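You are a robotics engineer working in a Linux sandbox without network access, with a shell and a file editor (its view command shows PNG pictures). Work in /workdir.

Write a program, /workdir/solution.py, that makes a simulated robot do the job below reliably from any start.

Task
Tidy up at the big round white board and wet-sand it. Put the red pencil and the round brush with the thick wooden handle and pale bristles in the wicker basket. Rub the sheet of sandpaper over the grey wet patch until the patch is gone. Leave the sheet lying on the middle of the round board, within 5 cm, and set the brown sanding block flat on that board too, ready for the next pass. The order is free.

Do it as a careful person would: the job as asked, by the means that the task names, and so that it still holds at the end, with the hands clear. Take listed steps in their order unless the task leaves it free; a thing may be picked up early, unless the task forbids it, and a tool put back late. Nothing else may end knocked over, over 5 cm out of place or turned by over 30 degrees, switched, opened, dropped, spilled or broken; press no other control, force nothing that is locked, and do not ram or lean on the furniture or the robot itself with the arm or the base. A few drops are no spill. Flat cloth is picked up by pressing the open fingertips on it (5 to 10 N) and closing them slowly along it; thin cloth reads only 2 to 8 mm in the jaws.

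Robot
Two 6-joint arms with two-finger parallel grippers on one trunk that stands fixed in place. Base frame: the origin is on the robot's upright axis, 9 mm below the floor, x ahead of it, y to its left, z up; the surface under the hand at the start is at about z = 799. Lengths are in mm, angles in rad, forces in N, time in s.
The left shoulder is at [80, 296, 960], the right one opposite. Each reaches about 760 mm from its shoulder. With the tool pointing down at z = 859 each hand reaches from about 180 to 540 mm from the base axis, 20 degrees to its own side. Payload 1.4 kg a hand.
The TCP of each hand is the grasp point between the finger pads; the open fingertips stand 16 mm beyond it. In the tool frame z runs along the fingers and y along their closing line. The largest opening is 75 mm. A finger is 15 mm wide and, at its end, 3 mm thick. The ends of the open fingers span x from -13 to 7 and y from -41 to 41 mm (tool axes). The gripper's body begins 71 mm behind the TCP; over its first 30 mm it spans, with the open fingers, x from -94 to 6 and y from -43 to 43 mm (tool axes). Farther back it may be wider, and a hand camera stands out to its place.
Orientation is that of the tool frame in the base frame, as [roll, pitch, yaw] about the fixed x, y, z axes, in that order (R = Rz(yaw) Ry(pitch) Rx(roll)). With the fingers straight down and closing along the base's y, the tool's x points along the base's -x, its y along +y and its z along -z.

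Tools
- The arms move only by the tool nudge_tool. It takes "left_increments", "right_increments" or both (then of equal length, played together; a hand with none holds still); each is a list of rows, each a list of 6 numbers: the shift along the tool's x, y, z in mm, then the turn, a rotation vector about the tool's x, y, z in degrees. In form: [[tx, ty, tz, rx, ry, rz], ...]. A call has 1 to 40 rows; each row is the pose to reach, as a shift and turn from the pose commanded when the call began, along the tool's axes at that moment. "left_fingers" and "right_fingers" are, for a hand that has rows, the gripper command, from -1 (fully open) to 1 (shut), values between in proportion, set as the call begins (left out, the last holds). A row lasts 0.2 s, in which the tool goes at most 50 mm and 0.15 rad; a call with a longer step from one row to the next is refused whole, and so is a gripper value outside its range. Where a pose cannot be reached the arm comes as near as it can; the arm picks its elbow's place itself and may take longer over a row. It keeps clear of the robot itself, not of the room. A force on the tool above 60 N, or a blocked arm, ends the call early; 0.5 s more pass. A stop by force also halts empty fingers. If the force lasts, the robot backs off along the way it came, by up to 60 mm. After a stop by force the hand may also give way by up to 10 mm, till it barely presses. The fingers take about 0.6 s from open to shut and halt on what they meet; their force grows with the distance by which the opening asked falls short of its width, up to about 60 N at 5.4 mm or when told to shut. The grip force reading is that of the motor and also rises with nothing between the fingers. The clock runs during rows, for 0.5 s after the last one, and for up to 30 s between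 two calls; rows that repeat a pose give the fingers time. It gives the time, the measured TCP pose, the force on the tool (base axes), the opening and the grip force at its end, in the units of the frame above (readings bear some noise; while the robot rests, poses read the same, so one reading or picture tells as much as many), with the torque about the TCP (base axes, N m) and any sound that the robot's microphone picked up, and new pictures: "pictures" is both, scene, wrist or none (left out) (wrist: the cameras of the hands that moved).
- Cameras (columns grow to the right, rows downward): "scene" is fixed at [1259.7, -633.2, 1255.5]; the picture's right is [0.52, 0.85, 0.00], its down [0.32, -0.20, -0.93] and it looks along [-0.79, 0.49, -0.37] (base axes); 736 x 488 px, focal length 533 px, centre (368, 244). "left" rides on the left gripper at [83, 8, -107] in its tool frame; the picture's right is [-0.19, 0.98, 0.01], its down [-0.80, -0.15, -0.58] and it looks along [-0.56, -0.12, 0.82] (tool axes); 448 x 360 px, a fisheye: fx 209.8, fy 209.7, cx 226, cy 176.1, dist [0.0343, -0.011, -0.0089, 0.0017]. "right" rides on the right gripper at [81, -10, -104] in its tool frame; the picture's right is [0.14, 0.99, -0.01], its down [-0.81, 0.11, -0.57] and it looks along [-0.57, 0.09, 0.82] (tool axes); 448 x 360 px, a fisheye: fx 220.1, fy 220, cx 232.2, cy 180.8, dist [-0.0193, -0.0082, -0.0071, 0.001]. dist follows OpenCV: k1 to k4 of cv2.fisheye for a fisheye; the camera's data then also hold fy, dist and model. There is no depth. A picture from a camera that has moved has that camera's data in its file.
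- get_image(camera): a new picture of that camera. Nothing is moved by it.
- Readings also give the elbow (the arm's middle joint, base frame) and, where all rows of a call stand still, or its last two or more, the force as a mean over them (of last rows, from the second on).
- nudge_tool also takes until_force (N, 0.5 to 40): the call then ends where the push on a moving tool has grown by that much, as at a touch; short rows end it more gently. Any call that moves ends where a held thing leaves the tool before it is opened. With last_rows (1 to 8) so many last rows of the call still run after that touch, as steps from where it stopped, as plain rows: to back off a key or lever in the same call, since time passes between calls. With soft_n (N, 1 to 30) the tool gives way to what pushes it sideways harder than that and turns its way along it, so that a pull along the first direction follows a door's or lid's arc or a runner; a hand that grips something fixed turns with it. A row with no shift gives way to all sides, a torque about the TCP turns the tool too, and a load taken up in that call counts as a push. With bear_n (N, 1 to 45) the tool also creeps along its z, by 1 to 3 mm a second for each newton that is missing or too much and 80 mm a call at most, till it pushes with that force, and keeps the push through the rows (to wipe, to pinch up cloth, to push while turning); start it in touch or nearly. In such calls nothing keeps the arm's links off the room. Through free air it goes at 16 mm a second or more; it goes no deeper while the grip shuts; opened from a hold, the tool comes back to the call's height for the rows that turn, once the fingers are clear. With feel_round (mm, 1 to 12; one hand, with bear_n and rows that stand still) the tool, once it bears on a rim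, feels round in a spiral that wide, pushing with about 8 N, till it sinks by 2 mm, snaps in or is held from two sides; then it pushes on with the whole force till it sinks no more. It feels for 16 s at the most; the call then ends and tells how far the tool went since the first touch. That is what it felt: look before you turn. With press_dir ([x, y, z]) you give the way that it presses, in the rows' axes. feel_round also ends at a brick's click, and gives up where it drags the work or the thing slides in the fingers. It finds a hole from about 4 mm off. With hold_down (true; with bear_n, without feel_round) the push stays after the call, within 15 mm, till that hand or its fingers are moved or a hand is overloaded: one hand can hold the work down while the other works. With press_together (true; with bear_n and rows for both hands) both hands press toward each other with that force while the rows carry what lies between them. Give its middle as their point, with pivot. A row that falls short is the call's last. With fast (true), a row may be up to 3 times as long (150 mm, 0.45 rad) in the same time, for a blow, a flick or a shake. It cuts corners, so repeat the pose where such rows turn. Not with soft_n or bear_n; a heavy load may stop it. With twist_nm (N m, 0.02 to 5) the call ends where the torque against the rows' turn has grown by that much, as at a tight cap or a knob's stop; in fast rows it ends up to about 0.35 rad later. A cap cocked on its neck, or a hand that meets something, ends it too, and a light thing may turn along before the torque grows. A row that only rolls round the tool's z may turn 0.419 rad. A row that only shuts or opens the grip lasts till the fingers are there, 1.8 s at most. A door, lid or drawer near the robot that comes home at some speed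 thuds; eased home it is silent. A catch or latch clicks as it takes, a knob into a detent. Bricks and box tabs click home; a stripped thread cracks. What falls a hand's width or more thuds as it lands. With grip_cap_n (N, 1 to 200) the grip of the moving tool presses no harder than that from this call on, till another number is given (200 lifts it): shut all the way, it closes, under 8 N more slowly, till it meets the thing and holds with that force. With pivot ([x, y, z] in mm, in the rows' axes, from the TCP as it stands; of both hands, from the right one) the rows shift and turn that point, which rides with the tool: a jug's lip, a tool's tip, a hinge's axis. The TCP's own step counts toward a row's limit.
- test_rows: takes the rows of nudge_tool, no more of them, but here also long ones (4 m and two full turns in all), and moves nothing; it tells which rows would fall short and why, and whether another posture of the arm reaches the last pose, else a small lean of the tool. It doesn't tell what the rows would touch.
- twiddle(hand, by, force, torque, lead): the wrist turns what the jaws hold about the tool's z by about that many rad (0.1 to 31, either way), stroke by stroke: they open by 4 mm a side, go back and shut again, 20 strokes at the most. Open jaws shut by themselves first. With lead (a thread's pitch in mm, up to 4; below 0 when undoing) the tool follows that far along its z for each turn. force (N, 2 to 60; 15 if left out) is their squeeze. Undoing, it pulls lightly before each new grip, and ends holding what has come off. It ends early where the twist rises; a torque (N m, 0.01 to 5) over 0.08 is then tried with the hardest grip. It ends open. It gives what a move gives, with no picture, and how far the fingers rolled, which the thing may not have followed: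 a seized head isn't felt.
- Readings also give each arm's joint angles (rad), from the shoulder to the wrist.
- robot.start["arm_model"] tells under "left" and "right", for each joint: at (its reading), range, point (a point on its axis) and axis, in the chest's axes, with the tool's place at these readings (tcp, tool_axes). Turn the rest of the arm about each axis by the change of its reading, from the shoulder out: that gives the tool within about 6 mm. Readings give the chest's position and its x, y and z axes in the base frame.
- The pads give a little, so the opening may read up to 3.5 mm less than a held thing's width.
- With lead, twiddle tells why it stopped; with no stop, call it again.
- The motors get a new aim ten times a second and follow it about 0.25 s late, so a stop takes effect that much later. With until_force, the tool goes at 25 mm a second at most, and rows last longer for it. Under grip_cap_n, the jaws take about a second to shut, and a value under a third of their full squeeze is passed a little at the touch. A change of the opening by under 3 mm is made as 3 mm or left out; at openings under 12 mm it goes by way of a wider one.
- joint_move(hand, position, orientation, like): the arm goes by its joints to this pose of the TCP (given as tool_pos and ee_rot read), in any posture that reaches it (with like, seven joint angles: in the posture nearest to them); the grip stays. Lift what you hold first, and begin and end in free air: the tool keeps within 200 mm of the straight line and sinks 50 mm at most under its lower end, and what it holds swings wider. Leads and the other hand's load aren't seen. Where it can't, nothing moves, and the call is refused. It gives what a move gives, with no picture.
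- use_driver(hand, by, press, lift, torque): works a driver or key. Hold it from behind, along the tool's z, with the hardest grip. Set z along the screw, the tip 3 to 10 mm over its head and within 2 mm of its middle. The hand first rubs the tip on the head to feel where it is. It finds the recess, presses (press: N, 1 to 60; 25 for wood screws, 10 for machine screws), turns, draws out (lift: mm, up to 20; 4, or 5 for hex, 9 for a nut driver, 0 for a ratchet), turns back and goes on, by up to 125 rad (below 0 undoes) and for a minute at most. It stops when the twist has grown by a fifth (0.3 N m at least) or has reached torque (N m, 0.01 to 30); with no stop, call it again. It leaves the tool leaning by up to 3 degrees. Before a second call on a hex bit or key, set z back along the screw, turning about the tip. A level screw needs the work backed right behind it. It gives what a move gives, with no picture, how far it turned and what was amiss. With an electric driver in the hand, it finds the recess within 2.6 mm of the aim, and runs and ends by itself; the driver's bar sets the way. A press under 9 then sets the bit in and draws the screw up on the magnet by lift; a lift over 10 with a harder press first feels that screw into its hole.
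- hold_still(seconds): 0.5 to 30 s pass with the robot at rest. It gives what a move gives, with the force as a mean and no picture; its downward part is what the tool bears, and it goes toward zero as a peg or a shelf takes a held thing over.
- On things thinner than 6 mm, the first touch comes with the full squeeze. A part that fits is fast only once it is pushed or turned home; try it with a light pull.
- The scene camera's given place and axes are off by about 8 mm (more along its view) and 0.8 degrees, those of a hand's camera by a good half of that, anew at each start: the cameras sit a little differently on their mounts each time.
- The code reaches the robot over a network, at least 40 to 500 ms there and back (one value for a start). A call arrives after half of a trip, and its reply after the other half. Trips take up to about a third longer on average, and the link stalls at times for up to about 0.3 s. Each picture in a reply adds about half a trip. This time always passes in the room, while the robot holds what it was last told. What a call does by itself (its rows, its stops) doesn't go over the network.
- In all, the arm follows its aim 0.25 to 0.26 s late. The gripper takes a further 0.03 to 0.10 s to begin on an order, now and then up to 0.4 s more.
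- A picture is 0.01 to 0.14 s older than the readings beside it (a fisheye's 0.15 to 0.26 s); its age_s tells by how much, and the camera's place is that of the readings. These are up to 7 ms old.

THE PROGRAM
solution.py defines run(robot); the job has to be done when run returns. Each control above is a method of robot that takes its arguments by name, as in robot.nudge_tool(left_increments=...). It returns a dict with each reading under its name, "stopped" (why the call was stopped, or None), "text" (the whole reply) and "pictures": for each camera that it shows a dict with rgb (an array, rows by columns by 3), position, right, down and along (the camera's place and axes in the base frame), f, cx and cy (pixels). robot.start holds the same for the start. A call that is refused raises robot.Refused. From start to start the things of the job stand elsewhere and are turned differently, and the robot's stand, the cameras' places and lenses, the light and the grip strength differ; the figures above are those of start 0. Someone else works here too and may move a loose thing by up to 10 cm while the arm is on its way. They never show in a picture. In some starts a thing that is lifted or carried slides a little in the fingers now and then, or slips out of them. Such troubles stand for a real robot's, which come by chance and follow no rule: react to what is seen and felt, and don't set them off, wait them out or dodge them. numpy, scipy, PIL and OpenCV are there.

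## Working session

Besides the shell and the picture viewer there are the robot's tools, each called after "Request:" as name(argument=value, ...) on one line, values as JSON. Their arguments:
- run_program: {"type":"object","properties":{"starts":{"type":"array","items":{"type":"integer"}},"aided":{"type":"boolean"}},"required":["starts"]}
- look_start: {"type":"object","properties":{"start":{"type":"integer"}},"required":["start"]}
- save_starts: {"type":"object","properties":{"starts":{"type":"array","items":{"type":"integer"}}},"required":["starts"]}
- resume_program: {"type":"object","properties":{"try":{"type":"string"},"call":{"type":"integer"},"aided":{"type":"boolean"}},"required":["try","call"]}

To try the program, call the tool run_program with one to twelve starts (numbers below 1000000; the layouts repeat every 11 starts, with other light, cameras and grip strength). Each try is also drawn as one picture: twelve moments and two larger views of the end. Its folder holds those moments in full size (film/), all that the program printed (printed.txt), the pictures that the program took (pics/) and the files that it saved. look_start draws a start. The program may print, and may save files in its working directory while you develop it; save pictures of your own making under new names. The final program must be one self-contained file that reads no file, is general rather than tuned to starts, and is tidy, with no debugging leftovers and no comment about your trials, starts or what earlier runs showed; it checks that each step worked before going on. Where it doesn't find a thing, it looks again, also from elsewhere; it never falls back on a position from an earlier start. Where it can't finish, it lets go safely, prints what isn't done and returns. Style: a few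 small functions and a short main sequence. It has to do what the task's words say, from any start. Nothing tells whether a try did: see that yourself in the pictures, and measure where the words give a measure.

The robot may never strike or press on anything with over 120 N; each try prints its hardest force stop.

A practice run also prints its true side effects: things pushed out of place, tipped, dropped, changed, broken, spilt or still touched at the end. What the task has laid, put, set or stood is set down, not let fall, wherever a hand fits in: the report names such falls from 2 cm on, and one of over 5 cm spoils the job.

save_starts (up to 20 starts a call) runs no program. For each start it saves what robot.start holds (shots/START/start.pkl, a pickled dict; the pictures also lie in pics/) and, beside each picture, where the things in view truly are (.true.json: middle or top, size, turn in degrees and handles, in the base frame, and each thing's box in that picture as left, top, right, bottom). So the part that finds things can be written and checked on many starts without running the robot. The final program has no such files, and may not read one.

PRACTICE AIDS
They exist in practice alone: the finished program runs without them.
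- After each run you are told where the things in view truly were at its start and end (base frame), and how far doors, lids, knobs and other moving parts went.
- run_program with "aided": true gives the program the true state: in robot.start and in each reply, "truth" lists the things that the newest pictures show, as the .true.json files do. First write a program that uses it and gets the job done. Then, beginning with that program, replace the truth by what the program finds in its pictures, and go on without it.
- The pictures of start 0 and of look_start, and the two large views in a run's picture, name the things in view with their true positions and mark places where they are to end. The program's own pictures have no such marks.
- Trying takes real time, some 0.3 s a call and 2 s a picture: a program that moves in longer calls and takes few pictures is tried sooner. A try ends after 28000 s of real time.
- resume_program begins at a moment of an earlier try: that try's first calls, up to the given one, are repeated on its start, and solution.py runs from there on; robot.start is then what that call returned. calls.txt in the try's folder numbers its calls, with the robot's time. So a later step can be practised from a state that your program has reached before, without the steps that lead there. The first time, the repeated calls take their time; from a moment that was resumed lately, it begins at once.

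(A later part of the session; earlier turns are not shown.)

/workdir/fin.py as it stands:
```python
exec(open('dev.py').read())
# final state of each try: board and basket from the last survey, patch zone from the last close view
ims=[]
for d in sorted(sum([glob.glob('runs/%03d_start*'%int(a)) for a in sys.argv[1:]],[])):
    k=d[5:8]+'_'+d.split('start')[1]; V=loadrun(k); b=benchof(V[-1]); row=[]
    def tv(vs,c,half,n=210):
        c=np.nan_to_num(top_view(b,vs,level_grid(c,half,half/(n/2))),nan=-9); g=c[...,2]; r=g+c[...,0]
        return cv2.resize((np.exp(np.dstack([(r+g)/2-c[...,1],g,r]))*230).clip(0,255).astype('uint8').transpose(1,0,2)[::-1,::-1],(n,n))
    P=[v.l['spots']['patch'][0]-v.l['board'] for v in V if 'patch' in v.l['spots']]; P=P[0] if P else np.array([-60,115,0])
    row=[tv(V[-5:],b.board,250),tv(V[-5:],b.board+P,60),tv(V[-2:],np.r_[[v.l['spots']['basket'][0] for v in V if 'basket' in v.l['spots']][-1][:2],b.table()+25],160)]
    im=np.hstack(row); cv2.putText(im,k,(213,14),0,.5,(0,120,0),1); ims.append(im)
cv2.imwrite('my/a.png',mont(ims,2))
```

Request:
run_program(starts=[160,162,163,164,165,166,167,168,169,170,171])

```text
start 160: the program ran to its end; ended at 378 s after 206 calls; force stops 0; side effects: none; picture: runs/031_start160/film.png
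truly, at the start (base frame, mm): pencil middle [514.0, -154.0, 819.0], turned 26.0 degrees; wicker basket middle [392.0, 181.0, 835.0], turned 89.0 degrees; round wax brush middle [581.0, 44.0, 808.0], turned 103.0 degrees; 220-grit sandpaper middle [402.0, -355.0, 815.0], its own corners [[465.0, -420.0, 815.0], [453.0, -280.0, 815.0], [338.0, -290.0, 815.0], [350.0, -429.0, 815.0]], 100% lying open; round board middle [513.0, -319.0, 802.0], turned 91.0 degrees; sanding block middle [305.0, -33.0, 805.0], turned 21.0 degrees; wood primer tin lid middle [478.0, 363.0, 890.0], turned 49.0 degrees; wood primer tin middle [478.0, 363.0, 839.0], turned 49.0 degrees; wax tin middle [416.0, 396.0, 922.0], turned 83.0 degrees; wax tin lid middle [416.0, 396.0, 954.0], turned 83.0 degrees; top coat tin lid middle [394.0, 432.0, 890.0], turned 71.0 degrees; top coat tin middle [394.0, 432.0, 839.0], turned 71.0 degrees; spray bottle middle [675.0, 158.0, 866.0], turned 91.0 degrees; dryer heat switch middle [424.0, -592.0, 809.0], slid to 14.0 (shut 0.0, open 14.0); spray head middle [684.0, 158.0, 953.0], turned 91.0 degrees; dryer speed switch middle [477.0, -617.0, 820.0], slid to 0.0 (shut 0.0, open 14.0)
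truly, at the end (base frame, mm): pencil middle [392.0, 175.0, 818.0], turned 137.0 degrees; wicker basket middle [393.0, 181.0, 835.0], turned 89.0 degrees; round wax brush middle [388.0, 182.0, 833.0], turned 95.0 degrees; 220-grit sandpaper middle [508.0, -318.0, 815.0], its own corners [[584.0, -368.0, 815.0], [543.0, -234.0, 815.0], [433.0, -268.0, 815.0], [474.0, -402.0, 815.0]], 100% lying open; round board middle [513.0, -319.0, 802.0], turned 91.0 degrees; sanding block middle [554.0, -460.0, 830.0], turned 19.0 degrees; wax tin lid middle [416.0, 396.0, 954.0], turned 83.0 degrees; wax tin middle [416.0, 396.0, 922.0], turned 83.0 degrees; top coat tin lid middle [394.0, 432.0, 890.0], turned 71.0 degrees; top coat tin middle [394.0, 432.0, 839.0], turned 71.0 degrees; dark wax jar lid middle [431.0, 525.0, 862.0], turned -136.0 degrees; wood primer tin lid middle [478.0, 363.0, 890.0], turned 49.0 degrees; dark wax jar middle [431.0, 525.0, 828.0], turned -136.0 degrees; wood primer tin middle [478.0, 363.0, 839.0], turned 49.0 degrees; teal paint jar lid middle [549.0, 498.0, 846.0], turned 140.0 degrees; spray head middle [684.0, 158.0, 953.0], turned 91.0 degrees
truly, parts that move: dryer heat switch slides from 0 (shut) to 14 (open) mm: 14 at the start, 14 to 14 on the way, 14 at the end; dryer speed switch slides from 0 (shut) to 14 (open) mm: 0 at the start, 0 to 0 on the way, 0 at the end; spray trigger turns from 0 (shut) to 18 (open) degrees: -0 at the start, -0 to -0 on the way, -0 at the end
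Done: put the pencil in the basket
Done: put the round brush in the basket
Done: sand the wet patch away
Done: leave the sheet on the middle of the board
Done: set the sanding block on the board

start 162: the program ran to its end; ended at 295 s after 183 calls; force stops 0; side effects: none; picture: runs/031_start162/film.png
truly, at the start (base frame, mm): pencil middle [459.0, -381.0, 818.0], turned -23.0 degrees; wicker basket middle [378.0, -51.0, 835.0], turned 79.0 degrees; round wax brush middle [566.0, -248.0, 808.0], turned 89.0 degrees; 220-grit sandpaper middle [336.0, -577.0, 815.0], its own corners [[393.0, -647.0, 814.0], [394.0, -507.0, 814.0], [279.0, -507.0, 814.0], [278.0, -647.0, 814.0]], 100% lying open; round board middle [451.0, -551.0, 801.0], turned 86.0 degrees; sanding block middle [319.0, -255.0, 804.0], turned 172.0 degrees; dark wax jar lid middle [481.0, 320.0, 863.0], turned -93.0 degrees; top coat tin lid middle [395.0, 207.0, 889.0], turned 66.0 degrees; top coat tin middle [395.0, 207.0, 838.0], turned 66.0 degrees; dark wax jar middle [481.0, 320.0, 828.0], turned -93.0 degrees; wax tin middle [415.0, 170.0, 921.0], turned 78.0 degrees; wax tin lid middle [415.0, 170.0, 954.0], turned 78.0 degrees; wood primer tin lid middle [473.0, 131.0, 889.0], turned 44.0 degrees; wood primer tin middle [473.0, 131.0, 838.0], turned 44.0 degrees; teal paint jar lid middle [548.0, 179.0, 845.0], turned 92.0 degrees; teal paint jar middle [548.0, 179.0, 819.0], turned 92.0 degrees
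truly, at the end (base frame, mm): pencil middle [366.0, -53.0, 817.0], turned 1.0 degrees; wicker basket middle [372.0, -51.0, 835.0], turned 79.0 degrees; round wax brush middle [382.0, -47.0, 829.0], turned 131.0 degrees; 220-grit sandpaper middle [446.0, -550.0, 814.0], its own corners [[496.0, -626.0, 814.0], [511.0, -486.0, 814.0], [396.0, -475.0, 814.0], [382.0, -614.0, 814.0]], 100% lying open; round board middle [451.0, -551.0, 801.0], turned 86.0 degrees; sanding block middle [531.0, -420.0, 829.0], turned 151.0 degrees; wax tin lid middle [415.0, 170.0, 954.0], turned 78.0 degrees; dark wax jar lid middle [481.0, 320.0, 863.0], turned -93.0 degrees; wax tin middle [415.0, 170.0, 921.0], turned 78.0 degrees; top coat tin lid middle [395.0, 207.0, 889.0], turned 66.0 degrees; wood primer tin lid middle [473.0, 131.0, 889.0], turned 44.0 degrees; dark wax jar middle [481.0, 320.0, 828.0], turned -93.0 degrees; top coat tin middle [395.0, 207.0, 838.0], turned 66.0 degrees; wood primer tin middle [473.0, 131.0, 838.0], turned 44.0 degrees; cotton rag middle [408.0, 604.0, 790.0], its own corners [[525.0, 484.0, 790.0], [527.0, 709.0, 792.0], [306.0, 715.0, 790.0], [303.0, 490.0, 790.0]], 100% lying open; spray head middle [662.0, -90.0, 952.0], turned 86.0 degrees
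truly, parts that move: dryer heat switch slides from 0 (shut) to 14 (open) mm: 14 at the start, 14 to 14 on the way, 14 at the end; dryer speed switch slides from 0 (shut) to 14 (open) mm: 0 at the start, 0 to 0 on the way, 0 at the end; spray trigger turns from 0 (shut) to 18 (open) degrees: -0 at the start, -0 to -0 on the way, -0 at the end
Done: put the pencil in the basket
Done: put the round brush in the basket
Done: sand the wet patch away
Done: leave the sheet on the middle of the board
Done: set the sanding block on the board

start 163: the program ran to its end; ended at 342 s after 190 calls; force stops 0; side effects: none; picture: runs/031_start163/film.png
truly, at the start (base frame, mm): pencil middle [553.0, -103.0, 822.0], turned -176.0 degrees; wicker basket middle [414.0, 211.0, 839.0], turned 95.0 degrees; round wax brush middle [612.0, 98.0, 812.0], turned 79.0 degrees; 220-grit sandpaper middle [458.0, -290.0, 819.0], its own corners [[526.0, -350.0, 819.0], [503.0, -212.0, 819.0], [389.0, -231.0, 819.0], [413.0, -369.0, 819.0]], 100% lying open; round board middle [566.0, -245.0, 806.0], turned 96.0 degrees; sanding block middle [359.0, 1.0, 808.0], turned -160.0 degrees; wood primer tin lid middle [471.0, 431.0, 894.0], turned 54.0 degrees; wood primer tin middle [471.0, 431.0, 843.0], turned 54.0 degrees; wax tin middle [407.0, 459.0, 926.0], turned 88.0 degrees; spray bottle middle [685.0, 245.0, 870.0], turned 96.0 degrees; wax tin lid middle [407.0, 459.0, 958.0], turned 88.0 degrees; spray head middle [695.0, 246.0, 956.0], turned 96.0 degrees; top coat tin middle [381.0, 492.0, 843.0], turned 76.0 degrees; teal paint jar lid middle [531.0, 526.0, 850.0], turned 139.0 degrees; spray trigger middle [720.0, 248.0, 937.0], turned to -0.0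 degrees (shut 0.0, open 18.0); dryer heat switch middle [501.0, -525.0, 813.0], slid to 14.0 (shut 0.0, open 14.0)
truly, at the end (base frame, mm): pencil middle [412.0, 206.0, 821.0], turned -60.0 degrees; wicker basket middle [410.0, 208.0, 839.0], turned 94.0 degrees; round wax brush middle [411.0, 203.0, 836.0], turned -179.0 degrees; 220-grit sandpaper middle [558.0, -242.0, 819.0], its own corners [[635.0, -289.0, 819.0], [589.0, -157.0, 819.0], [480.0, -195.0, 819.0], [527.0, -327.0, 819.0]], 100% lying open; round board middle [566.0, -245.0, 806.0], turned 96.0 degrees; sanding block middle [567.0, -395.0, 833.0], turned -180.0 degrees; wax tin lid middle [407.0, 459.0, 958.0], turned 88.0 degrees; wax tin middle [407.0, 459.0, 926.0], turned 88.0 degrees; top coat tin lid middle [381.0, 492.0, 894.0], turned 76.0 degrees; wood primer tin lid middle [471.0, 431.0, 894.0], turned 54.0 degrees; top coat tin middle [381.0, 492.0, 843.0], turned 76.0 degrees; wood primer tin middle [471.0, 431.0, 843.0], turned 54.0 degrees; dark wax jar lid middle [432.0, 592.0, 861.0], turned -76.0 degrees; dark wax jar middle [432.0, 592.0, 829.0], turned -76.0 degrees; teal paint jar lid middle [531.0, 526.0, 850.0], turned 139.0 degrees; white paint jar lid middle [547.0, 721.0, 881.0], turned 121.0 degrees
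truly, parts that move: spray trigger turns from 0 (shut) to 18 (open) degrees: -0 at the start, -0 to -0 on the way, -0 at the end; dryer heat switch slides from 0 (shut) to 14 (open) mm: 14 at the start, 14 to 14 on the way, 14 at the end; dryer speed switch slides from 0 (shut) to 14 (open) mm: 0 at the start, 0 to 0 on the way, 0 at the end
Done: put the pencil in the basket
Done: put the round brush in the basket
Done: sand the wet patch away
Done: leave the sheet on the middle of the board
Done: set the sanding block on the board

start 164: the program ran to its end; ended at 358 s after 191 calls; force stops 0; side effects: none; picture: runs/031_start164/film.png
truly, at the start (base frame, mm): pencil middle [445.0, -217.0, 810.0], turned 4.0 degrees; wicker basket middle [382.0, 117.0, 826.0], turned 6.0 degrees; round wax brush middle [532.0, -44.0, 799.0], turned 78.0 degrees; 220-grit sandpaper middle [318.0, -390.0, 806.0], its own corners [[374.0, -462.0, 806.0], [377.0, -322.0, 806.0], [262.0, -319.0, 806.0], [259.0, -459.0, 806.0]], 100% lying open; round board middle [433.0, -367.0, 793.0], turned 84.0 degrees; sanding block middle [297.0, -97.0, 796.0], turned 168.0 degrees; wood primer tin lid middle [471.0, 315.0, 881.0], turned 42.0 degrees; wax tin middle [414.0, 354.0, 913.0], turned 76.0 degrees; wood primer tin middle [471.0, 315.0, 830.0], turned 42.0 degrees; wax tin lid middle [414.0, 354.0, 945.0], turned 76.0 degrees; top coat tin lid middle [395.0, 392.0, 881.0], turned 64.0 degrees; top coat tin middle [395.0, 392.0, 830.0], turned 64.0 degrees; teal paint jar lid middle [549.0, 364.0, 837.0], turned 61.0 degrees; teal paint jar middle [549.0, 364.0, 811.0], turned 61.0 degrees; dark wax jar lid middle [442.0, 483.0, 852.0], turned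 -109.0 degrees; spray bottle middle [646.0, 90.0, 857.0], turned 84.0 degrees
truly, at the end (base frame, mm): pencil middle [356.0, 113.0, 806.0], turned 145.0 degrees; wicker basket middle [349.0, 121.0, 826.0], turned 1.0 degrees; round wax brush middle [344.0, 130.0, 820.0], turned 0.0 degrees; 220-grit sandpaper middle [413.0, -361.0, 806.0], its own corners [[477.0, -425.0, 806.0], [464.0, -286.0, 806.0], [349.0, -297.0, 806.0], [363.0, -436.0, 806.0]], 100% lying open; round board middle [433.0, -367.0, 793.0], turned 84.0 degrees; sanding block middle [435.0, -517.0, 821.0], turned 179.0 degrees; wax tin lid middle [414.0, 354.0, 945.0], turned 76.0 degrees; wax tin middle [414.0, 354.0, 913.0], turned 76.0 degrees; top coat tin lid middle [395.0, 392.0, 881.0], turned 64.0 degrees; top coat tin middle [395.0, 392.0, 830.0], turned 64.0 degrees; dark wax jar lid middle [442.0, 483.0, 852.0], turned -109.0 degrees; wood primer tin lid middle [471.0, 315.0, 881.0], turned 42.0 degrees; dark wax jar middle [442.0, 483.0, 819.0], turned -109.0 degrees; wood primer tin middle [471.0, 315.0, 830.0], turned 42.0 degrees; teal paint jar lid middle [549.0, 364.0, 837.0], turned 61.0 degrees; teal paint jar middle [549.0, 364.0, 811.0], turned 61.0 degrees
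truly, parts that move: dryer heat switch slides from 0 (shut) to 14 (open) mm: 14 at the start, 14 to 14 on the way, 14 at the end; dryer speed switch slides from 0 (shut) to 14 (open) mm: 0 at the start, 0 to 0 on the way, 0 at the end; spray trigger turns from 0 (shut) to 18 (open) degrees: -0 at the start, -0 to -0 on the way, -0 at the end
Done: put the pencil in the basket
Done: put the round brush in the basket
Done: sand the wet patch away
Done: leave the sheet on the middle of the board
Done: set the sanding block on the board

start 165: the program ran to its end; ended at 445 s after 210 calls; force stops 0; side effects: none; picture: runs/031_start165/film.png
truly, at the start (base frame, mm): pencil middle [544.0, -111.0, 828.0], turned 9.0 degrees; wicker basket middle [392.0, 159.0, 845.0], turned 98.0 degrees; round wax brush middle [556.0, 47.0, 818.0], turned -92.0 degrees; 220-grit sandpaper middle [426.0, -341.0, 825.0], its own corners [[494.0, -402.0, 824.0], [472.0, -263.0, 824.0], [358.0, -281.0, 824.0], [380.0, -420.0, 824.0]], 100% lying open; round board middle [535.0, -298.0, 811.0], turned 95.0 degrees; sanding block middle [352.0, -46.0, 814.0], turned -160.0 degrees; wood primer tin lid middle [449.0, 380.0, 899.0], turned 53.0 degrees; wood primer tin middle [449.0, 380.0, 848.0], turned 53.0 degrees; wax tin middle [385.0, 408.0, 931.0], turned 87.0 degrees; wax tin lid middle [385.0, 408.0, 964.0], turned 87.0 degrees; top coat tin middle [360.0, 442.0, 848.0], turned 75.0 degrees; spray bottle middle [661.0, 190.0, 875.0], turned 95.0 degrees; teal paint jar lid middle [518.0, 478.0, 855.0], turned 108.0 degrees; spray head middle [670.0, 191.0, 962.0], turned 95.0 degrees; teal paint jar middle [518.0, 478.0, 829.0], turned 108.0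 degrees; dryer heat switch middle [466.0, -576.0, 819.0], slid to 14.0 (shut 0.0, open 14.0)
truly, at the end (base frame, mm): pencil middle [374.0, 127.0, 827.0], turned 121.0 degrees; wicker basket middle [387.0, 150.0, 845.0], turned 104.0 degrees; round wax brush middle [390.0, 146.0, 837.0], turned 134.0 degrees; 220-grit sandpaper middle [531.0, -293.0, 824.0], its own corners [[571.0, -374.0, 824.0], [603.0, -237.0, 824.0], [491.0, -211.0, 824.0], [459.0, -348.0, 824.0]], 100% lying open; round board middle [535.0, -298.0, 811.0], turned 95.0 degrees; sanding block middle [572.0, -443.0, 839.0], turned -166.0 degrees; wax tin lid middle [385.0, 408.0, 964.0], turned 87.0 degrees; wax tin middle [385.0, 408.0, 931.0], turned 87.0 degrees; top coat tin lid middle [360.0, 442.0, 899.0], turned 75.0 degrees; dark wax jar lid middle [351.0, 544.0, 874.0], turned -104.0 degrees; wood primer tin lid middle [449.0, 380.0, 899.0], turned 53.0 degrees; top coat tin middle [360.0, 442.0, 848.0], turned 75.0 degrees; dark wax jar middle [351.0, 544.0, 839.0], turned -104.0 degrees; wood primer tin middle [449.0, 380.0, 848.0], turned 53.0 degrees; teal paint jar lid middle [518.0, 478.0, 855.0], turned 108.0 degrees; spray head middle [670.0, 191.0, 962.0], turned 95.0 degrees
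truly, parts that move: dryer heat switch slides from 0 (shut) to 14 (open) mm: 14 at the start, 14 to 14 on the way, 14 at the end; spray trigger turns from 0 (shut) to 18 (open) degrees: -0 at the start, -0 to -0 on the way, -0 at the end; dryer speed switch slides from 0 (shut) to 14 (open) mm: 0 at the start, 0 to 0 on the way, 0 at the end
Looking again: the brush was not found
Done: put the pencil in the basket
Done: put the round brush in the basket
Done: sand the wet patch away
Done: leave the sheet on the middle of the board
Done: set the sanding block on the board

start 166: the program ran to its end; ended at 382 s after 208 calls; force stops 0; side effects: none; picture: runs/031_start166/film.png
truly, at the start (base frame, mm): pencil middle [495.0, -595.0, 822.0], turned -2.0 degrees; wicker basket middle [423.0, -253.0, 839.0], turned 89.0 degrees; round wax brush middle [523.0, -451.0, 812.0], turned 164.0 degrees; 220-grit sandpaper middle [361.0, -761.0, 819.0], its own corners [[416.0, -832.0, 819.0], [421.0, -693.0, 819.0], [306.0, -689.0, 819.0], [301.0, -829.0, 819.0]], 100% lying open; round board middle [476.0, -738.0, 806.0], turned 84.0 degrees; sanding block middle [336.0, -444.0, 808.0], turned -179.0 degrees; cotton rag middle [466.0, 418.0, 794.0], its own corners [[579.0, 295.0, 794.0], [588.0, 520.0, 796.0], [367.0, 532.0, 794.0], [358.0, 307.0, 794.0]], 100% lying open; dark wax jar lid middle [483.0, 124.0, 861.0], turned -125.0 degrees; dark wax jar middle [483.0, 124.0, 829.0], turned -125.0 degrees; white paint jar lid middle [643.0, 221.0, 881.0], turned 55.0 degrees; white paint jar middle [643.0, 221.0, 839.0], turned 55.0 degrees; top coat tin lid middle [442.0, 22.0, 893.0], turned 64.0 degrees; top coat tin middle [442.0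, 22.0, 843.0], turned 64.0 degrees; rinse pot middle [672.0, 424.0, 847.0], turned 84.0 degrees; wax tin middle [460.0, -16.0, 925.0], turned 76.0 degrees; wax tin lid middle [460.0, -16.0, 958.0], turned 76.0 degrees
truly, at the end (base frame, mm): pencil middle [427.0, -260.0, 820.0], turned -65.0 degrees; wicker basket middle [423.0, -252.0, 839.0], turned 89.0 degrees; round wax brush middle [423.0, -247.0, 834.0], turned -154.0 degrees; 220-grit sandpaper middle [467.0, -721.0, 819.0], its own corners [[523.0, -792.0, 819.0], [527.0, -652.0, 819.0], [412.0, -649.0, 819.0], [408.0, -789.0, 819.0]], 100% lying open; round board middle [477.0, -739.0, 806.0], turned 84.0 degrees; sanding block middle [314.0, -746.0, 833.0], turned 90.0 degrees; wax tin lid middle [460.0, -16.0, 958.0], turned 76.0 degrees; wax tin middle [460.0, -16.0, 925.0], turned 76.0 degrees; top coat tin lid middle [442.0, 22.0, 893.0], turned 64.0 degrees; wood primer tin lid middle [518.0, -56.0, 893.0], turned 42.0 degrees; top coat tin middle [442.0, 22.0, 843.0], turned 64.0 degrees; wood primer tin middle [518.0, -56.0, 843.0], turned 42.0 degrees; dark wax jar lid middle [483.0, 124.0, 861.0], turned -125.0 degrees; cotton rag middle [466.0, 418.0, 794.0], its own corners [[579.0, 295.0, 794.0], [588.0, 520.0, 796.0], [367.0, 532.0, 794.0], [358.0, 307.0, 794.0]], 100% lying open; dark wax jar middle [483.0, 124.0, 829.0], turned -125.0 degrees; teal paint jar lid middle [595.0, 21.0, 850.0], turned 83.0 degrees
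truly, parts that move: spray trigger turns from 0 (shut) to 18 (open) degrees: -0 at the start, -0 to -0 on the way, -0 at the end; dryer heat switch slides from 0 (shut) to 14 (open) mm: 14 at the start, 14 to 14 on the way, 14 at the end; dryer speed switch slides from 0 (shut) to 14 (open) mm: 0 at the start, 0 to 0 on the way, 0 at the end
Done: put the pencil in the basket
Done: put the round brush in the basket
Done: sand the wet patch away
Done: leave the sheet on the middle of the board
Done: set the sanding block on the board

start 167: the program ran to its end; ended at 329 s after 182 calls; force stops 0; side effects: none; picture: runs/031_start167/film.png
truly, at the start (base frame, mm): pencil middle [537.0, -139.0, 824.0], turned -161.0 degrees; wicker basket middle [406.0, 170.0, 841.0], turned 103.0 degrees; round wax brush middle [604.0, 22.0, 814.0], turned 84.0 degrees; 220-grit sandpaper middle [433.0, -354.0, 821.0], its own corners [[500.0, -416.0, 820.0], [481.0, -277.0, 820.0], [367.0, -292.0, 820.0], [386.0, -431.0, 820.0]], 100% lying open; round board middle [543.0, -313.0, 807.0], turned 94.0 degrees; sanding block middle [366.0, -49.0, 810.0], turned 177.0 degrees; wood primer tin lid middle [473.0, 367.0, 895.0], turned 52.0 degrees; wood primer tin middle [473.0, 367.0, 844.0], turned 52.0 degrees; wax tin middle [410.0, 397.0, 927.0], turned 86.0 degrees; wax tin lid middle [410.0, 397.0, 960.0], turned 86.0 degrees; top coat tin lid middle [386.0, 431.0, 895.0], turned 74.0 degrees; top coat tin middle [386.0, 431.0, 844.0], turned 74.0 degrees; teal paint jar lid middle [540.0, 461.0, 851.0], turned 130.0 degrees; spray bottle middle [681.0, 173.0, 871.0], turned 94.0 degrees; dryer heat switch middle [468.0, -589.0, 815.0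], slid to 14.0 (shut 0.0, open 14.0); spray head middle [690.0, 173.0, 958.0], turned 94.0 degrees
truly, at the end (base frame, mm): pencil middle [399.0, 179.0, 820.0], turned 129.0 degrees; wicker basket middle [405.0, 170.0, 841.0], turned 103.0 degrees; round wax brush middle [409.0, 170.0, 834.0], turned -148.0 degrees; 220-grit sandpaper middle [528.0, -304.0, 820.0], its own corners [[587.0, -373.0, 820.0], [584.0, -233.0, 820.0], [469.0, -235.0, 820.0], [472.0, -375.0, 820.0]], 100% lying open; round board middle [543.0, -313.0, 807.0], turned 94.0 degrees; sanding block middle [468.0, -442.0, 835.0], turned 149.0 degrees; wax tin lid middle [410.0, 397.0, 960.0], turned 86.0 degrees; wax tin middle [410.0, 397.0, 927.0], turned 86.0 degrees; top coat tin lid middle [386.0, 431.0, 895.0], turned 74.0 degrees; top coat tin middle [386.0, 431.0, 844.0], turned 74.0 degrees; wood primer tin lid middle [473.0, 367.0, 895.0], turned 52.0 degrees; dark wax jar lid middle [471.0, 534.0, 863.0], turned -96.0 degrees; wood primer tin middle [473.0, 367.0, 844.0], turned 52.0 degrees; dark wax jar middle [471.0, 534.0, 831.0], turned -96.0 degrees; teal paint jar lid middle [540.0, 461.0, 851.0], turned 130.0 degrees; white paint jar lid middle [565.0, 717.0, 882.0], turned 130.0 degrees
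truly, parts that move: dryer heat switch slides from 0 (shut) to 14 (open) mm: 14 at the start, 14 to 14 on the way, 14 at the end; spray trigger turns from 0 (shut) to 18 (open) degrees: -0 at the start, -0 to -0 on the way, -0 at the end; dryer speed switch slides from 0 (shut) to 14 (open) mm: 0 at the start, 0 to 0 on the way, 0 at the end
Done: put the pencil in the basket
Done: put the round brush in the basket
Done: sand the wet patch away
Done: leave the sheet on the middle of the board
Done: set the sanding block on the board

start 168: the program ran to its end; ended at 317 s after 176 calls; force stops 0; side effects: none; picture: runs/031_start168/film.png
truly, at the start (base frame, mm): pencil middle [463.0, -210.0, 822.0], turned -11.0 degrees; wicker basket middle [349.0, 119.0, 838.0], turned 80.0 degrees; round wax brush middle [545.0, -28.0, 811.0], turned -89.0 degrees; 220-grit sandpaper middle [341.0, -403.0, 818.0], its own corners [[402.0, -470.0, 818.0], [394.0, -330.0, 818.0], [279.0, -337.0, 818.0], [287.0, -477.0, 818.0]], 100% lying open; round board middle [453.0, -370.0, 805.0], turned 89.0 degrees; sanding block middle [269.0, -95.0, 808.0], turned -1.0 degrees; wood primer tin lid middle [433.0, 313.0, 893.0], turned 47.0 degrees; teal paint jar lid middle [500.0, 370.0, 849.0], turned 84.0 degrees; wood primer tin middle [433.0, 313.0, 842.0], turned 47.0 degrees; teal paint jar middle [500.0, 370.0, 823.0], turned 84.0 degrees; wax tin middle [372.0, 347.0, 925.0], turned 81.0 degrees; wax tin lid middle [372.0, 347.0, 958.0], turned 81.0 degrees; top coat tin lid middle [350.0, 383.0, 893.0], turned 69.0 degrees; top coat tin middle [350.0, 383.0, 842.0], turned 69.0 degrees; dark wax jar lid middle [428.0, 496.0, 861.0],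 turned -97.0 degrees; dark wax jar middle [428.0, 496.0, 829.0], turned -97.0 degrees
truly, at the end (base frame, mm): pencil middle [350.0, 117.0, 821.0], turned -49.0 degrees; wicker basket middle [348.0, 120.0, 838.0], turned 80.0 degrees; round wax brush middle [358.0, 134.0, 834.0], turned -46.0 degrees; 220-grit sandpaper middle [435.0, -362.0, 818.0], its own corners [[502.0, -423.0, 818.0], [482.0, -284.0, 818.0], [368.0, -301.0, 818.0], [389.0, -439.0, 818.0]], 100% lying open; round board middle [453.0, -370.0, 805.0], turned 89.0 degrees; sanding block middle [451.0, -520.0, 833.0], turned 0.0 degrees; wax tin lid middle [372.0, 347.0, 958.0], turned 81.0 degrees; top coat tin lid middle [350.0, 383.0, 893.0], turned 69.0 degrees; wax tin middle [372.0, 347.0, 925.0], turned 81.0 degrees; top coat tin middle [350.0, 383.0, 842.0], turned 69.0 degrees; wood primer tin lid middle [433.0, 313.0, 893.0], turned 47.0 degrees; dark wax jar lid middle [428.0, 496.0, 861.0], turned -97.0 degrees; dark wax jar middle [428.0, 496.0, 829.0], turned -97.0 degrees; wood primer tin middle [433.0, 313.0, 842.0], turned 47.0 degrees; teal paint jar lid middle [500.0, 370.0, 849.0], turned 84.0 degrees; teal paint jar middle [500.0, 370.0, 823.0], turned 84.0 degrees
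truly, parts that move: dryer heat switch slides from 0 (shut) to 14 (open) mm: 14 at the start, 14 to 14 on the way, 14 at the end; spray trigger turns from 0 (shut) to 18 (open) degrees: -0 at the start, -0 to -0 on the way, -0 at the end; dryer speed switch slides from 0 (shut) to 14 (open) mm: 0 at the start, 0 to 0 on the way, 0 at the end
Done: put the pencil in the basket
Done: put the round brush in the basket
Done: sand the wet patch away
Done: leave the sheet on the middle of the board
Done: set the sanding block on the board

start 169: the program ran to its end; ended at 330 s after 183 calls; force stops 0; side effects: none; picture: runs/031_start169/film.png
truly, at the start (base frame, mm): pencil middle [511.0, -191.0, 823.0], turned 156.0 degrees; wicker basket middle [367.0, 125.0, 840.0], turned 87.0 degrees; round wax brush middle [565.0, -26.0, 813.0], turned 79.0 degrees; 220-grit sandpaper middle [363.0, -387.0, 820.0], its own corners [[424.0, -454.0, 819.0], [417.0, -314.0, 819.0], [302.0, -320.0, 819.0], [309.0, -459.0, 819.0]], 100% lying open; round board middle [476.0, -355.0, 806.0], turned 89.0 degrees; sanding block middle [323.0, -84.0, 809.0], turned 175.0 degrees; wax tin middle [404.0, 363.0, 926.0], turned 81.0 degrees; wax tin lid middle [403.0, 363.0, 959.0], turned 81.0 degrees; top coat tin lid middle [382.0, 400.0, 894.0], turned 69.0 degrees; wood primer tin lid middle [464.0, 328.0, 894.0], turned 47.0 degrees; top coat tin middle [382.0, 400.0, 843.0], turned 69.0 degrees; wood primer tin middle [464.0, 328.0, 843.0], turned 47.0 degrees; teal paint jar lid middle [559.0, 418.0, 850.0], turned 71.0 degrees; dark wax jar lid middle [480.0, 505.0, 861.0], turned -162.0 degrees; teal paint jar middle [559.0, 418.0, 824.0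], turned 71.0 degrees; dryer heat switch middle [377.0, -624.0, 814.0], slid to 14.0 (shut 0.0, open 14.0)
truly, at the end (base frame, mm): pencil middle [349.0, 117.0, 824.0], turned -36.0 degrees; wicker basket middle [350.0, 129.0, 840.0], turned 86.0 degrees; round wax brush middle [354.0, 140.0, 833.0], turned -34.0 degrees; 220-grit sandpaper middle [462.0, -348.0, 819.0], its own corners [[523.0, -415.0, 819.0], [515.0, -275.0, 819.0], [400.0, -282.0, 819.0], [408.0, -422.0, 819.0]], 100% lying open; round board middle [476.0, -355.0, 806.0], turned 89.0 degrees; sanding block middle [477.0, -504.0, 834.0], turned 180.0 degrees; wax tin lid middle [403.0, 363.0, 959.0], turned 81.0 degrees; wax tin middle [404.0, 363.0, 926.0], turned 81.0 degrees; top coat tin lid middle [382.0, 400.0, 894.0], turned 69.0 degrees; top coat tin middle [382.0, 400.0, 843.0], turned 69.0 degrees; wood primer tin lid middle [464.0, 328.0, 894.0], turned 47.0 degrees; dark wax jar lid middle [480.0, 505.0, 861.0], turned -162.0 degrees; wood primer tin middle [464.0, 328.0, 843.0], turned 47.0 degrees; dark wax jar middle [480.0, 505.0, 830.0], turned -162.0 degrees; teal paint jar lid middle [559.0, 418.0, 850.0], turned 71.0 degrees; teal paint jar middle [559.0, 418.0, 824.0], turned 71.0 degrees
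truly, parts that move: dryer heat switch slides from 0 (shut) to 14 (open) mm: 14 at the start, 14 to 14 on the way, 14 at the end; dryer speed switch slides from 0 (shut) to 14 (open) mm: 0 at the start, 0 to 0 on the way, 0 at the end; spray trigger turns from 0 (shut) to 18 (open) degrees: -0 at the start, -0 to -0 on the way, -0 at the end
Done: put the pencil in the basket
Done: put the round brush in the basket
Done: sand the wet patch away
Done: leave the sheet on the middle of the board
Done: set the sanding block on the board

start 170: the program ran to its end; ended at 374 s after 195 calls; force stops 0; side effects: none; picture: runs/031_start170/film.png
truly, at the start (base frame, mm): pencil middle [522.0, -239.0, 828.0], turned -146.0 degrees; wicker basket middle [427.0, 73.0, 845.0], turned 96.0 degrees; round wax brush middle [609.0, -40.0, 818.0], turned 79.0 degrees; 220-grit sandpaper middle [381.0, -415.0, 825.0], its own corners [[439.0, -484.0, 825.0], [439.0, -344.0, 825.0], [324.0, -345.0, 825.0], [324.0, -485.0, 825.0]], 100% lying open; round board middle [496.0, -388.0, 812.0], turned 86.0 degrees; sanding block middle [350.0, -110.0, 814.0], turned 166.0 degrees; top coat tin middle [435.0, 370.0, 849.0], turned 66.0 degrees; wax tin middle [455.0, 333.0, 931.0], turned 78.0 degrees; wax tin lid middle [455.0, 333.0, 964.0], turned 78.0 degrees; wood primer tin lid middle [514.0, 295.0, 899.0], turned 44.0 degrees; wood primer tin middle [514.0, 295.0, 849.0], turned 44.0 degrees; dark wax jar lid middle [495.0, 476.0, 864.0], turned -91.0 degrees; dark wax jar middle [495.0, 476.0, 834.0], turned -91.0 degrees; teal paint jar lid middle [602.0, 407.0, 856.0], turned 103.0 degrees; teal paint jar middle [602.0, 407.0, 830.0],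 turned 103.0 degrees; dryer heat switch middle [385.0, -653.0, 819.0], slid to 14.0 (shut 0.0, open 14.0)
truly, at the end (base frame, mm): pencil middle [427.0, 77.0, 826.0], turned -61.0 degrees; wicker basket middle [410.0, 83.0, 845.0], turned 100.0 degrees; round wax brush middle [407.0, 69.0, 836.0], turned 115.0 degrees; 220-grit sandpaper middle [480.0, -379.0, 825.0], its own corners [[544.0, -443.0, 825.0], [530.0, -304.0, 825.0], [415.0, -316.0, 825.0], [430.0, -455.0, 825.0]], 100% lying open; round board middle [496.0, -388.0, 812.0], turned 86.0 degrees; sanding block middle [455.0, -529.0, 839.0], turned 164.0 degrees; wax tin lid middle [455.0, 333.0, 964.0], turned 78.0 degrees; top coat tin lid middle [435.0, 370.0, 899.0], turned 66.0 degrees; wax tin middle [455.0, 333.0, 931.0], turned 78.0 degrees; top coat tin middle [435.0, 370.0, 849.0], turned 66.0 degrees; dark wax jar lid middle [495.0, 476.0, 864.0], turned -91.0 degrees; wood primer tin lid middle [514.0, 295.0, 899.0], turned 44.0 degrees; dark wax jar middle [495.0, 476.0, 834.0], turned -91.0 degrees; wood primer tin middle [514.0, 295.0, 849.0], turned 44.0 degrees; teal paint jar lid middle [602.0, 407.0, 856.0], turned 103.0 degrees; spray head middle [704.0, 75.0, 962.0], turned 86.0 degrees
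truly, parts that move: dryer heat switch slides from 0 (shut) to 14 (open) mm: 14 at the start, 14 to 14 on the way, 14 at the end; dryer speed switch slides from 0 (shut) to 14 (open) mm: 0 at the start, 0 to 0 on the way, 0 at the end; spray trigger turns from 0 (shut) to 18 (open) degrees: -0 at the start, -0 to -0 on the way, -0 at the end
Done: put the pencil in the basket
Done: put the round brush in the basket
Done: sand the wet patch away
Done: leave the sheet on the middle of the board
Done: set the sanding block on the board

start 171: the program ran to its end; ended at 348 s after 206 calls; force stops 0; side effects: none; picture: runs/031_start171/film.png
truly, at the start (base frame, mm): pencil middle [514.0, -154.0, 819.0], turned 26.0 degrees; wicker basket middle [392.0, 181.0, 835.0], turned 89.0 degrees; round wax brush middle [581.0, 44.0, 808.0], turned 103.0 degrees; 220-grit sandpaper middle [402.0, -355.0, 815.0], its own corners [[465.0, -420.0, 815.0], [453.0, -280.0, 815.0], [338.0, -290.0, 815.0], [350.0, -429.0, 815.0]], 100% lying open; round board middle [513.0, -319.0, 802.0], turned 91.0 degrees; sanding block middle [305.0, -33.0, 805.0], turned 21.0 degrees; wood primer tin lid middle [478.0, 363.0, 890.0], turned 49.0 degrees; wood primer tin middle [478.0, 363.0, 839.0], turned 49.0 degrees; wax tin middle [416.0, 396.0, 922.0], turned 83.0 degrees; wax tin lid middle [416.0, 396.0, 954.0], turned 83.0 degrees; top coat tin lid middle [394.0, 432.0, 890.0], turned 71.0 degrees; top coat tin middle [394.0, 432.0, 839.0], turned 71.0 degrees; spray bottle middle [675.0, 158.0, 866.0], turned 91.0 degrees; dryer heat switch middle [424.0, -592.0, 809.0], slid to 14.0 (shut 0.0, open 14.0); dark wax jar lid middle [431.0, 525.0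, 862.0], turned -136.0 degrees; spray head middle [684.0, 158.0, 953.0], turned 91.0 degrees
truly, at the end (base frame, mm): pencil middle [394.0, 180.0, 817.0], turned 140.0 degrees; wicker basket middle [392.0, 181.0, 835.0], turned 88.0 degrees; round wax brush middle [395.0, 182.0, 832.0], turned 90.0 degrees; 220-grit sandpaper middle [510.0, -316.0, 815.0], its own corners [[577.0, -377.0, 815.0], [557.0, -238.0, 815.0], [443.0, -254.0, 815.0], [463.0, -393.0, 815.0]], 100% lying open; round board middle [513.0, -319.0, 802.0], turned 91.0 degrees; sanding block middle [553.0, -459.0, 830.0], turned 16.0 degrees; wax tin lid middle [416.0, 396.0, 954.0], turned 83.0 degrees; wax tin middle [416.0, 396.0, 922.0], turned 83.0 degrees; top coat tin lid middle [394.0, 432.0, 890.0], turned 71.0 degrees; top coat tin middle [394.0, 432.0, 839.0], turned 71.0 degrees; dark wax jar lid middle [431.0, 525.0, 862.0], turned -136.0 degrees; wood primer tin lid middle [478.0, 363.0, 890.0], turned 49.0 degrees; dark wax jar middle [431.0, 525.0, 828.0], turned -136.0 degrees; wood primer tin middle [478.0, 363.0, 839.0], turned 49.0 degrees; teal paint jar lid middle [549.0, 498.0, 846.0], turned 140.0 degrees; teal paint jar middle [549.0, 498.0, 820.0], turned 140.0 degrees
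truly, parts that move: dryer heat switch slides from 0 (shut) to 14 (open) mm: 14 at the start, 14 to 14 on the way, 14 at the end; spray trigger turns from 0 (shut) to 18 (open) degrees: -0 at the start, -0 to -0 on the way, -0 at the end; dryer speed switch slides from 0 (shut) to 14 (open) mm: 0 at the start, 0 to 0 on the way, 0 at the end
Done: put the pencil in the basket
Done: put the round brush in the basket
Done: sand the wet patch away
Done: leave the sheet on the middle of the board
Done: set the sanding block on the board
```

```bash
cd /workdir && python3 fin.py 31; for s in 160 171 165 164; do echo $s; grep -E "find_patch|TROUBLE|NONE|home_in " runs/031_start$s/out.txt | grep "^#" | cut -c1-170; done
```

```text
160
# search pencil v2 reach 70 fit 0.17 NONE
# search brush v2 reach 70 fit 0.24 NONE
# find_patch Disc(p=array([ 436.9, -209.4,  812.5]), radius=30.051294326782227)
# home_in pencil right cost 1.2 [ 515.3 -151.4  829. ] zaxis [  4.5   2.  -56.8] pitch 5 draw None
# home_in brush right cost 8.1 [590.6   6.9 809.7] zaxis [ 19.9  19.  -49.9] pitch 15 draw None
# find_patch Disc(p=array([ 491. , -168.8,  812.5]), radius=3.7122437953948975)
# find_patch None
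# home_in block right cost 2.1 [300.8 -31.  813.3] zaxis [ 12.1   9.7 -54.8] pitch 15 draw None
# find_patch None
171
# search pencil v2 reach 70 fit 0.24 NONE
# search brush v2 reach 70 fit 0.19 NONE
# find_patch Disc(p=array([ 437. , -212.4,  812. ]), radius=27.937179565429688)
# home_in pencil right cost 1.2 [ 515.4 -151.3  828.5] zaxis [  4.4   2.3 -56.8] pitch 5 draw None
# home_in brush right cost 8.1 [590.7   4.3 809.2] zaxis [ 20.3  18.7 -49.9] pitch 15 draw None
# find_patch Disc(p=array([ 479.1, -172.6,  812. ]), radius=16.324926376342773)
# find_patch None
# home_in block right cost 1.7 [298.2 -31.9 812.8] zaxis [ 11.6  10.3 -54.8] pitch 15 draw None
# find_patch None
165
# search pencil v2 reach 70 fit 0.33 NONE
# search brush v2 reach 70 fit 0.18 NONE
# find_patch Disc(p=array([ 446.6, -192.6,  821.6]), radius=29.623947143554688)
# home_in pencil right cost 4.1 [ 533.7 -111.1  838.5] zaxis [  9.8   1.5 -56.1] pitch 10 draw None
# search brush v12 reach 140 fit 0.42 NONE
# home_in TROUBLE the brush was not found
# search brush v15 reach 70 fit 0.25 NONE
# find_patch Disc(p=array([ 446.4, -189.9,  821.7]), radius=31.83489227294922)
# home_in brush right cost 4.6 [595.7  12.  818.7] zaxis [ 13.9  21.6 -50.9] pitch 10 draw None
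# find_patch None
# find_patch None
# home_in block right cost 6.6 [326.5 -49.  825.2] zaxis [ 19.4  16.9 -50.9] pitch 25 draw None
# find_patch None
164
# search pencil v2 reach 70 fit 0.27 NONE
# search brush v2 reach 70 fit 0.16 NONE
# find_patch Disc(p=array([ 393.1, -252.4,  806.1]), radius=29.90829849243164)
# home_in pencil right cost 0.3 [ 465.9 -216.5  822.1] zaxis [  0.   0. -57.] pitch 0 draw None
# home_in brush right cost 107.3 [516.6  39.  831.1] zaxis [ -3.6  37.2 -43. ] pitch 40 draw [ 53.6 -45.    0. ]
# home_in brush right cost 12.7 [585.3  -4.9 800.6] zaxis [  8.9  32.5 -46. ] pitch 35 draw None
# find_patch None
# home_in block right cost 0.1 [317.7 -94.5 803.6] zaxis [  4.9  -1.  -56.8] pitch 5 draw None
# find_patch None
```

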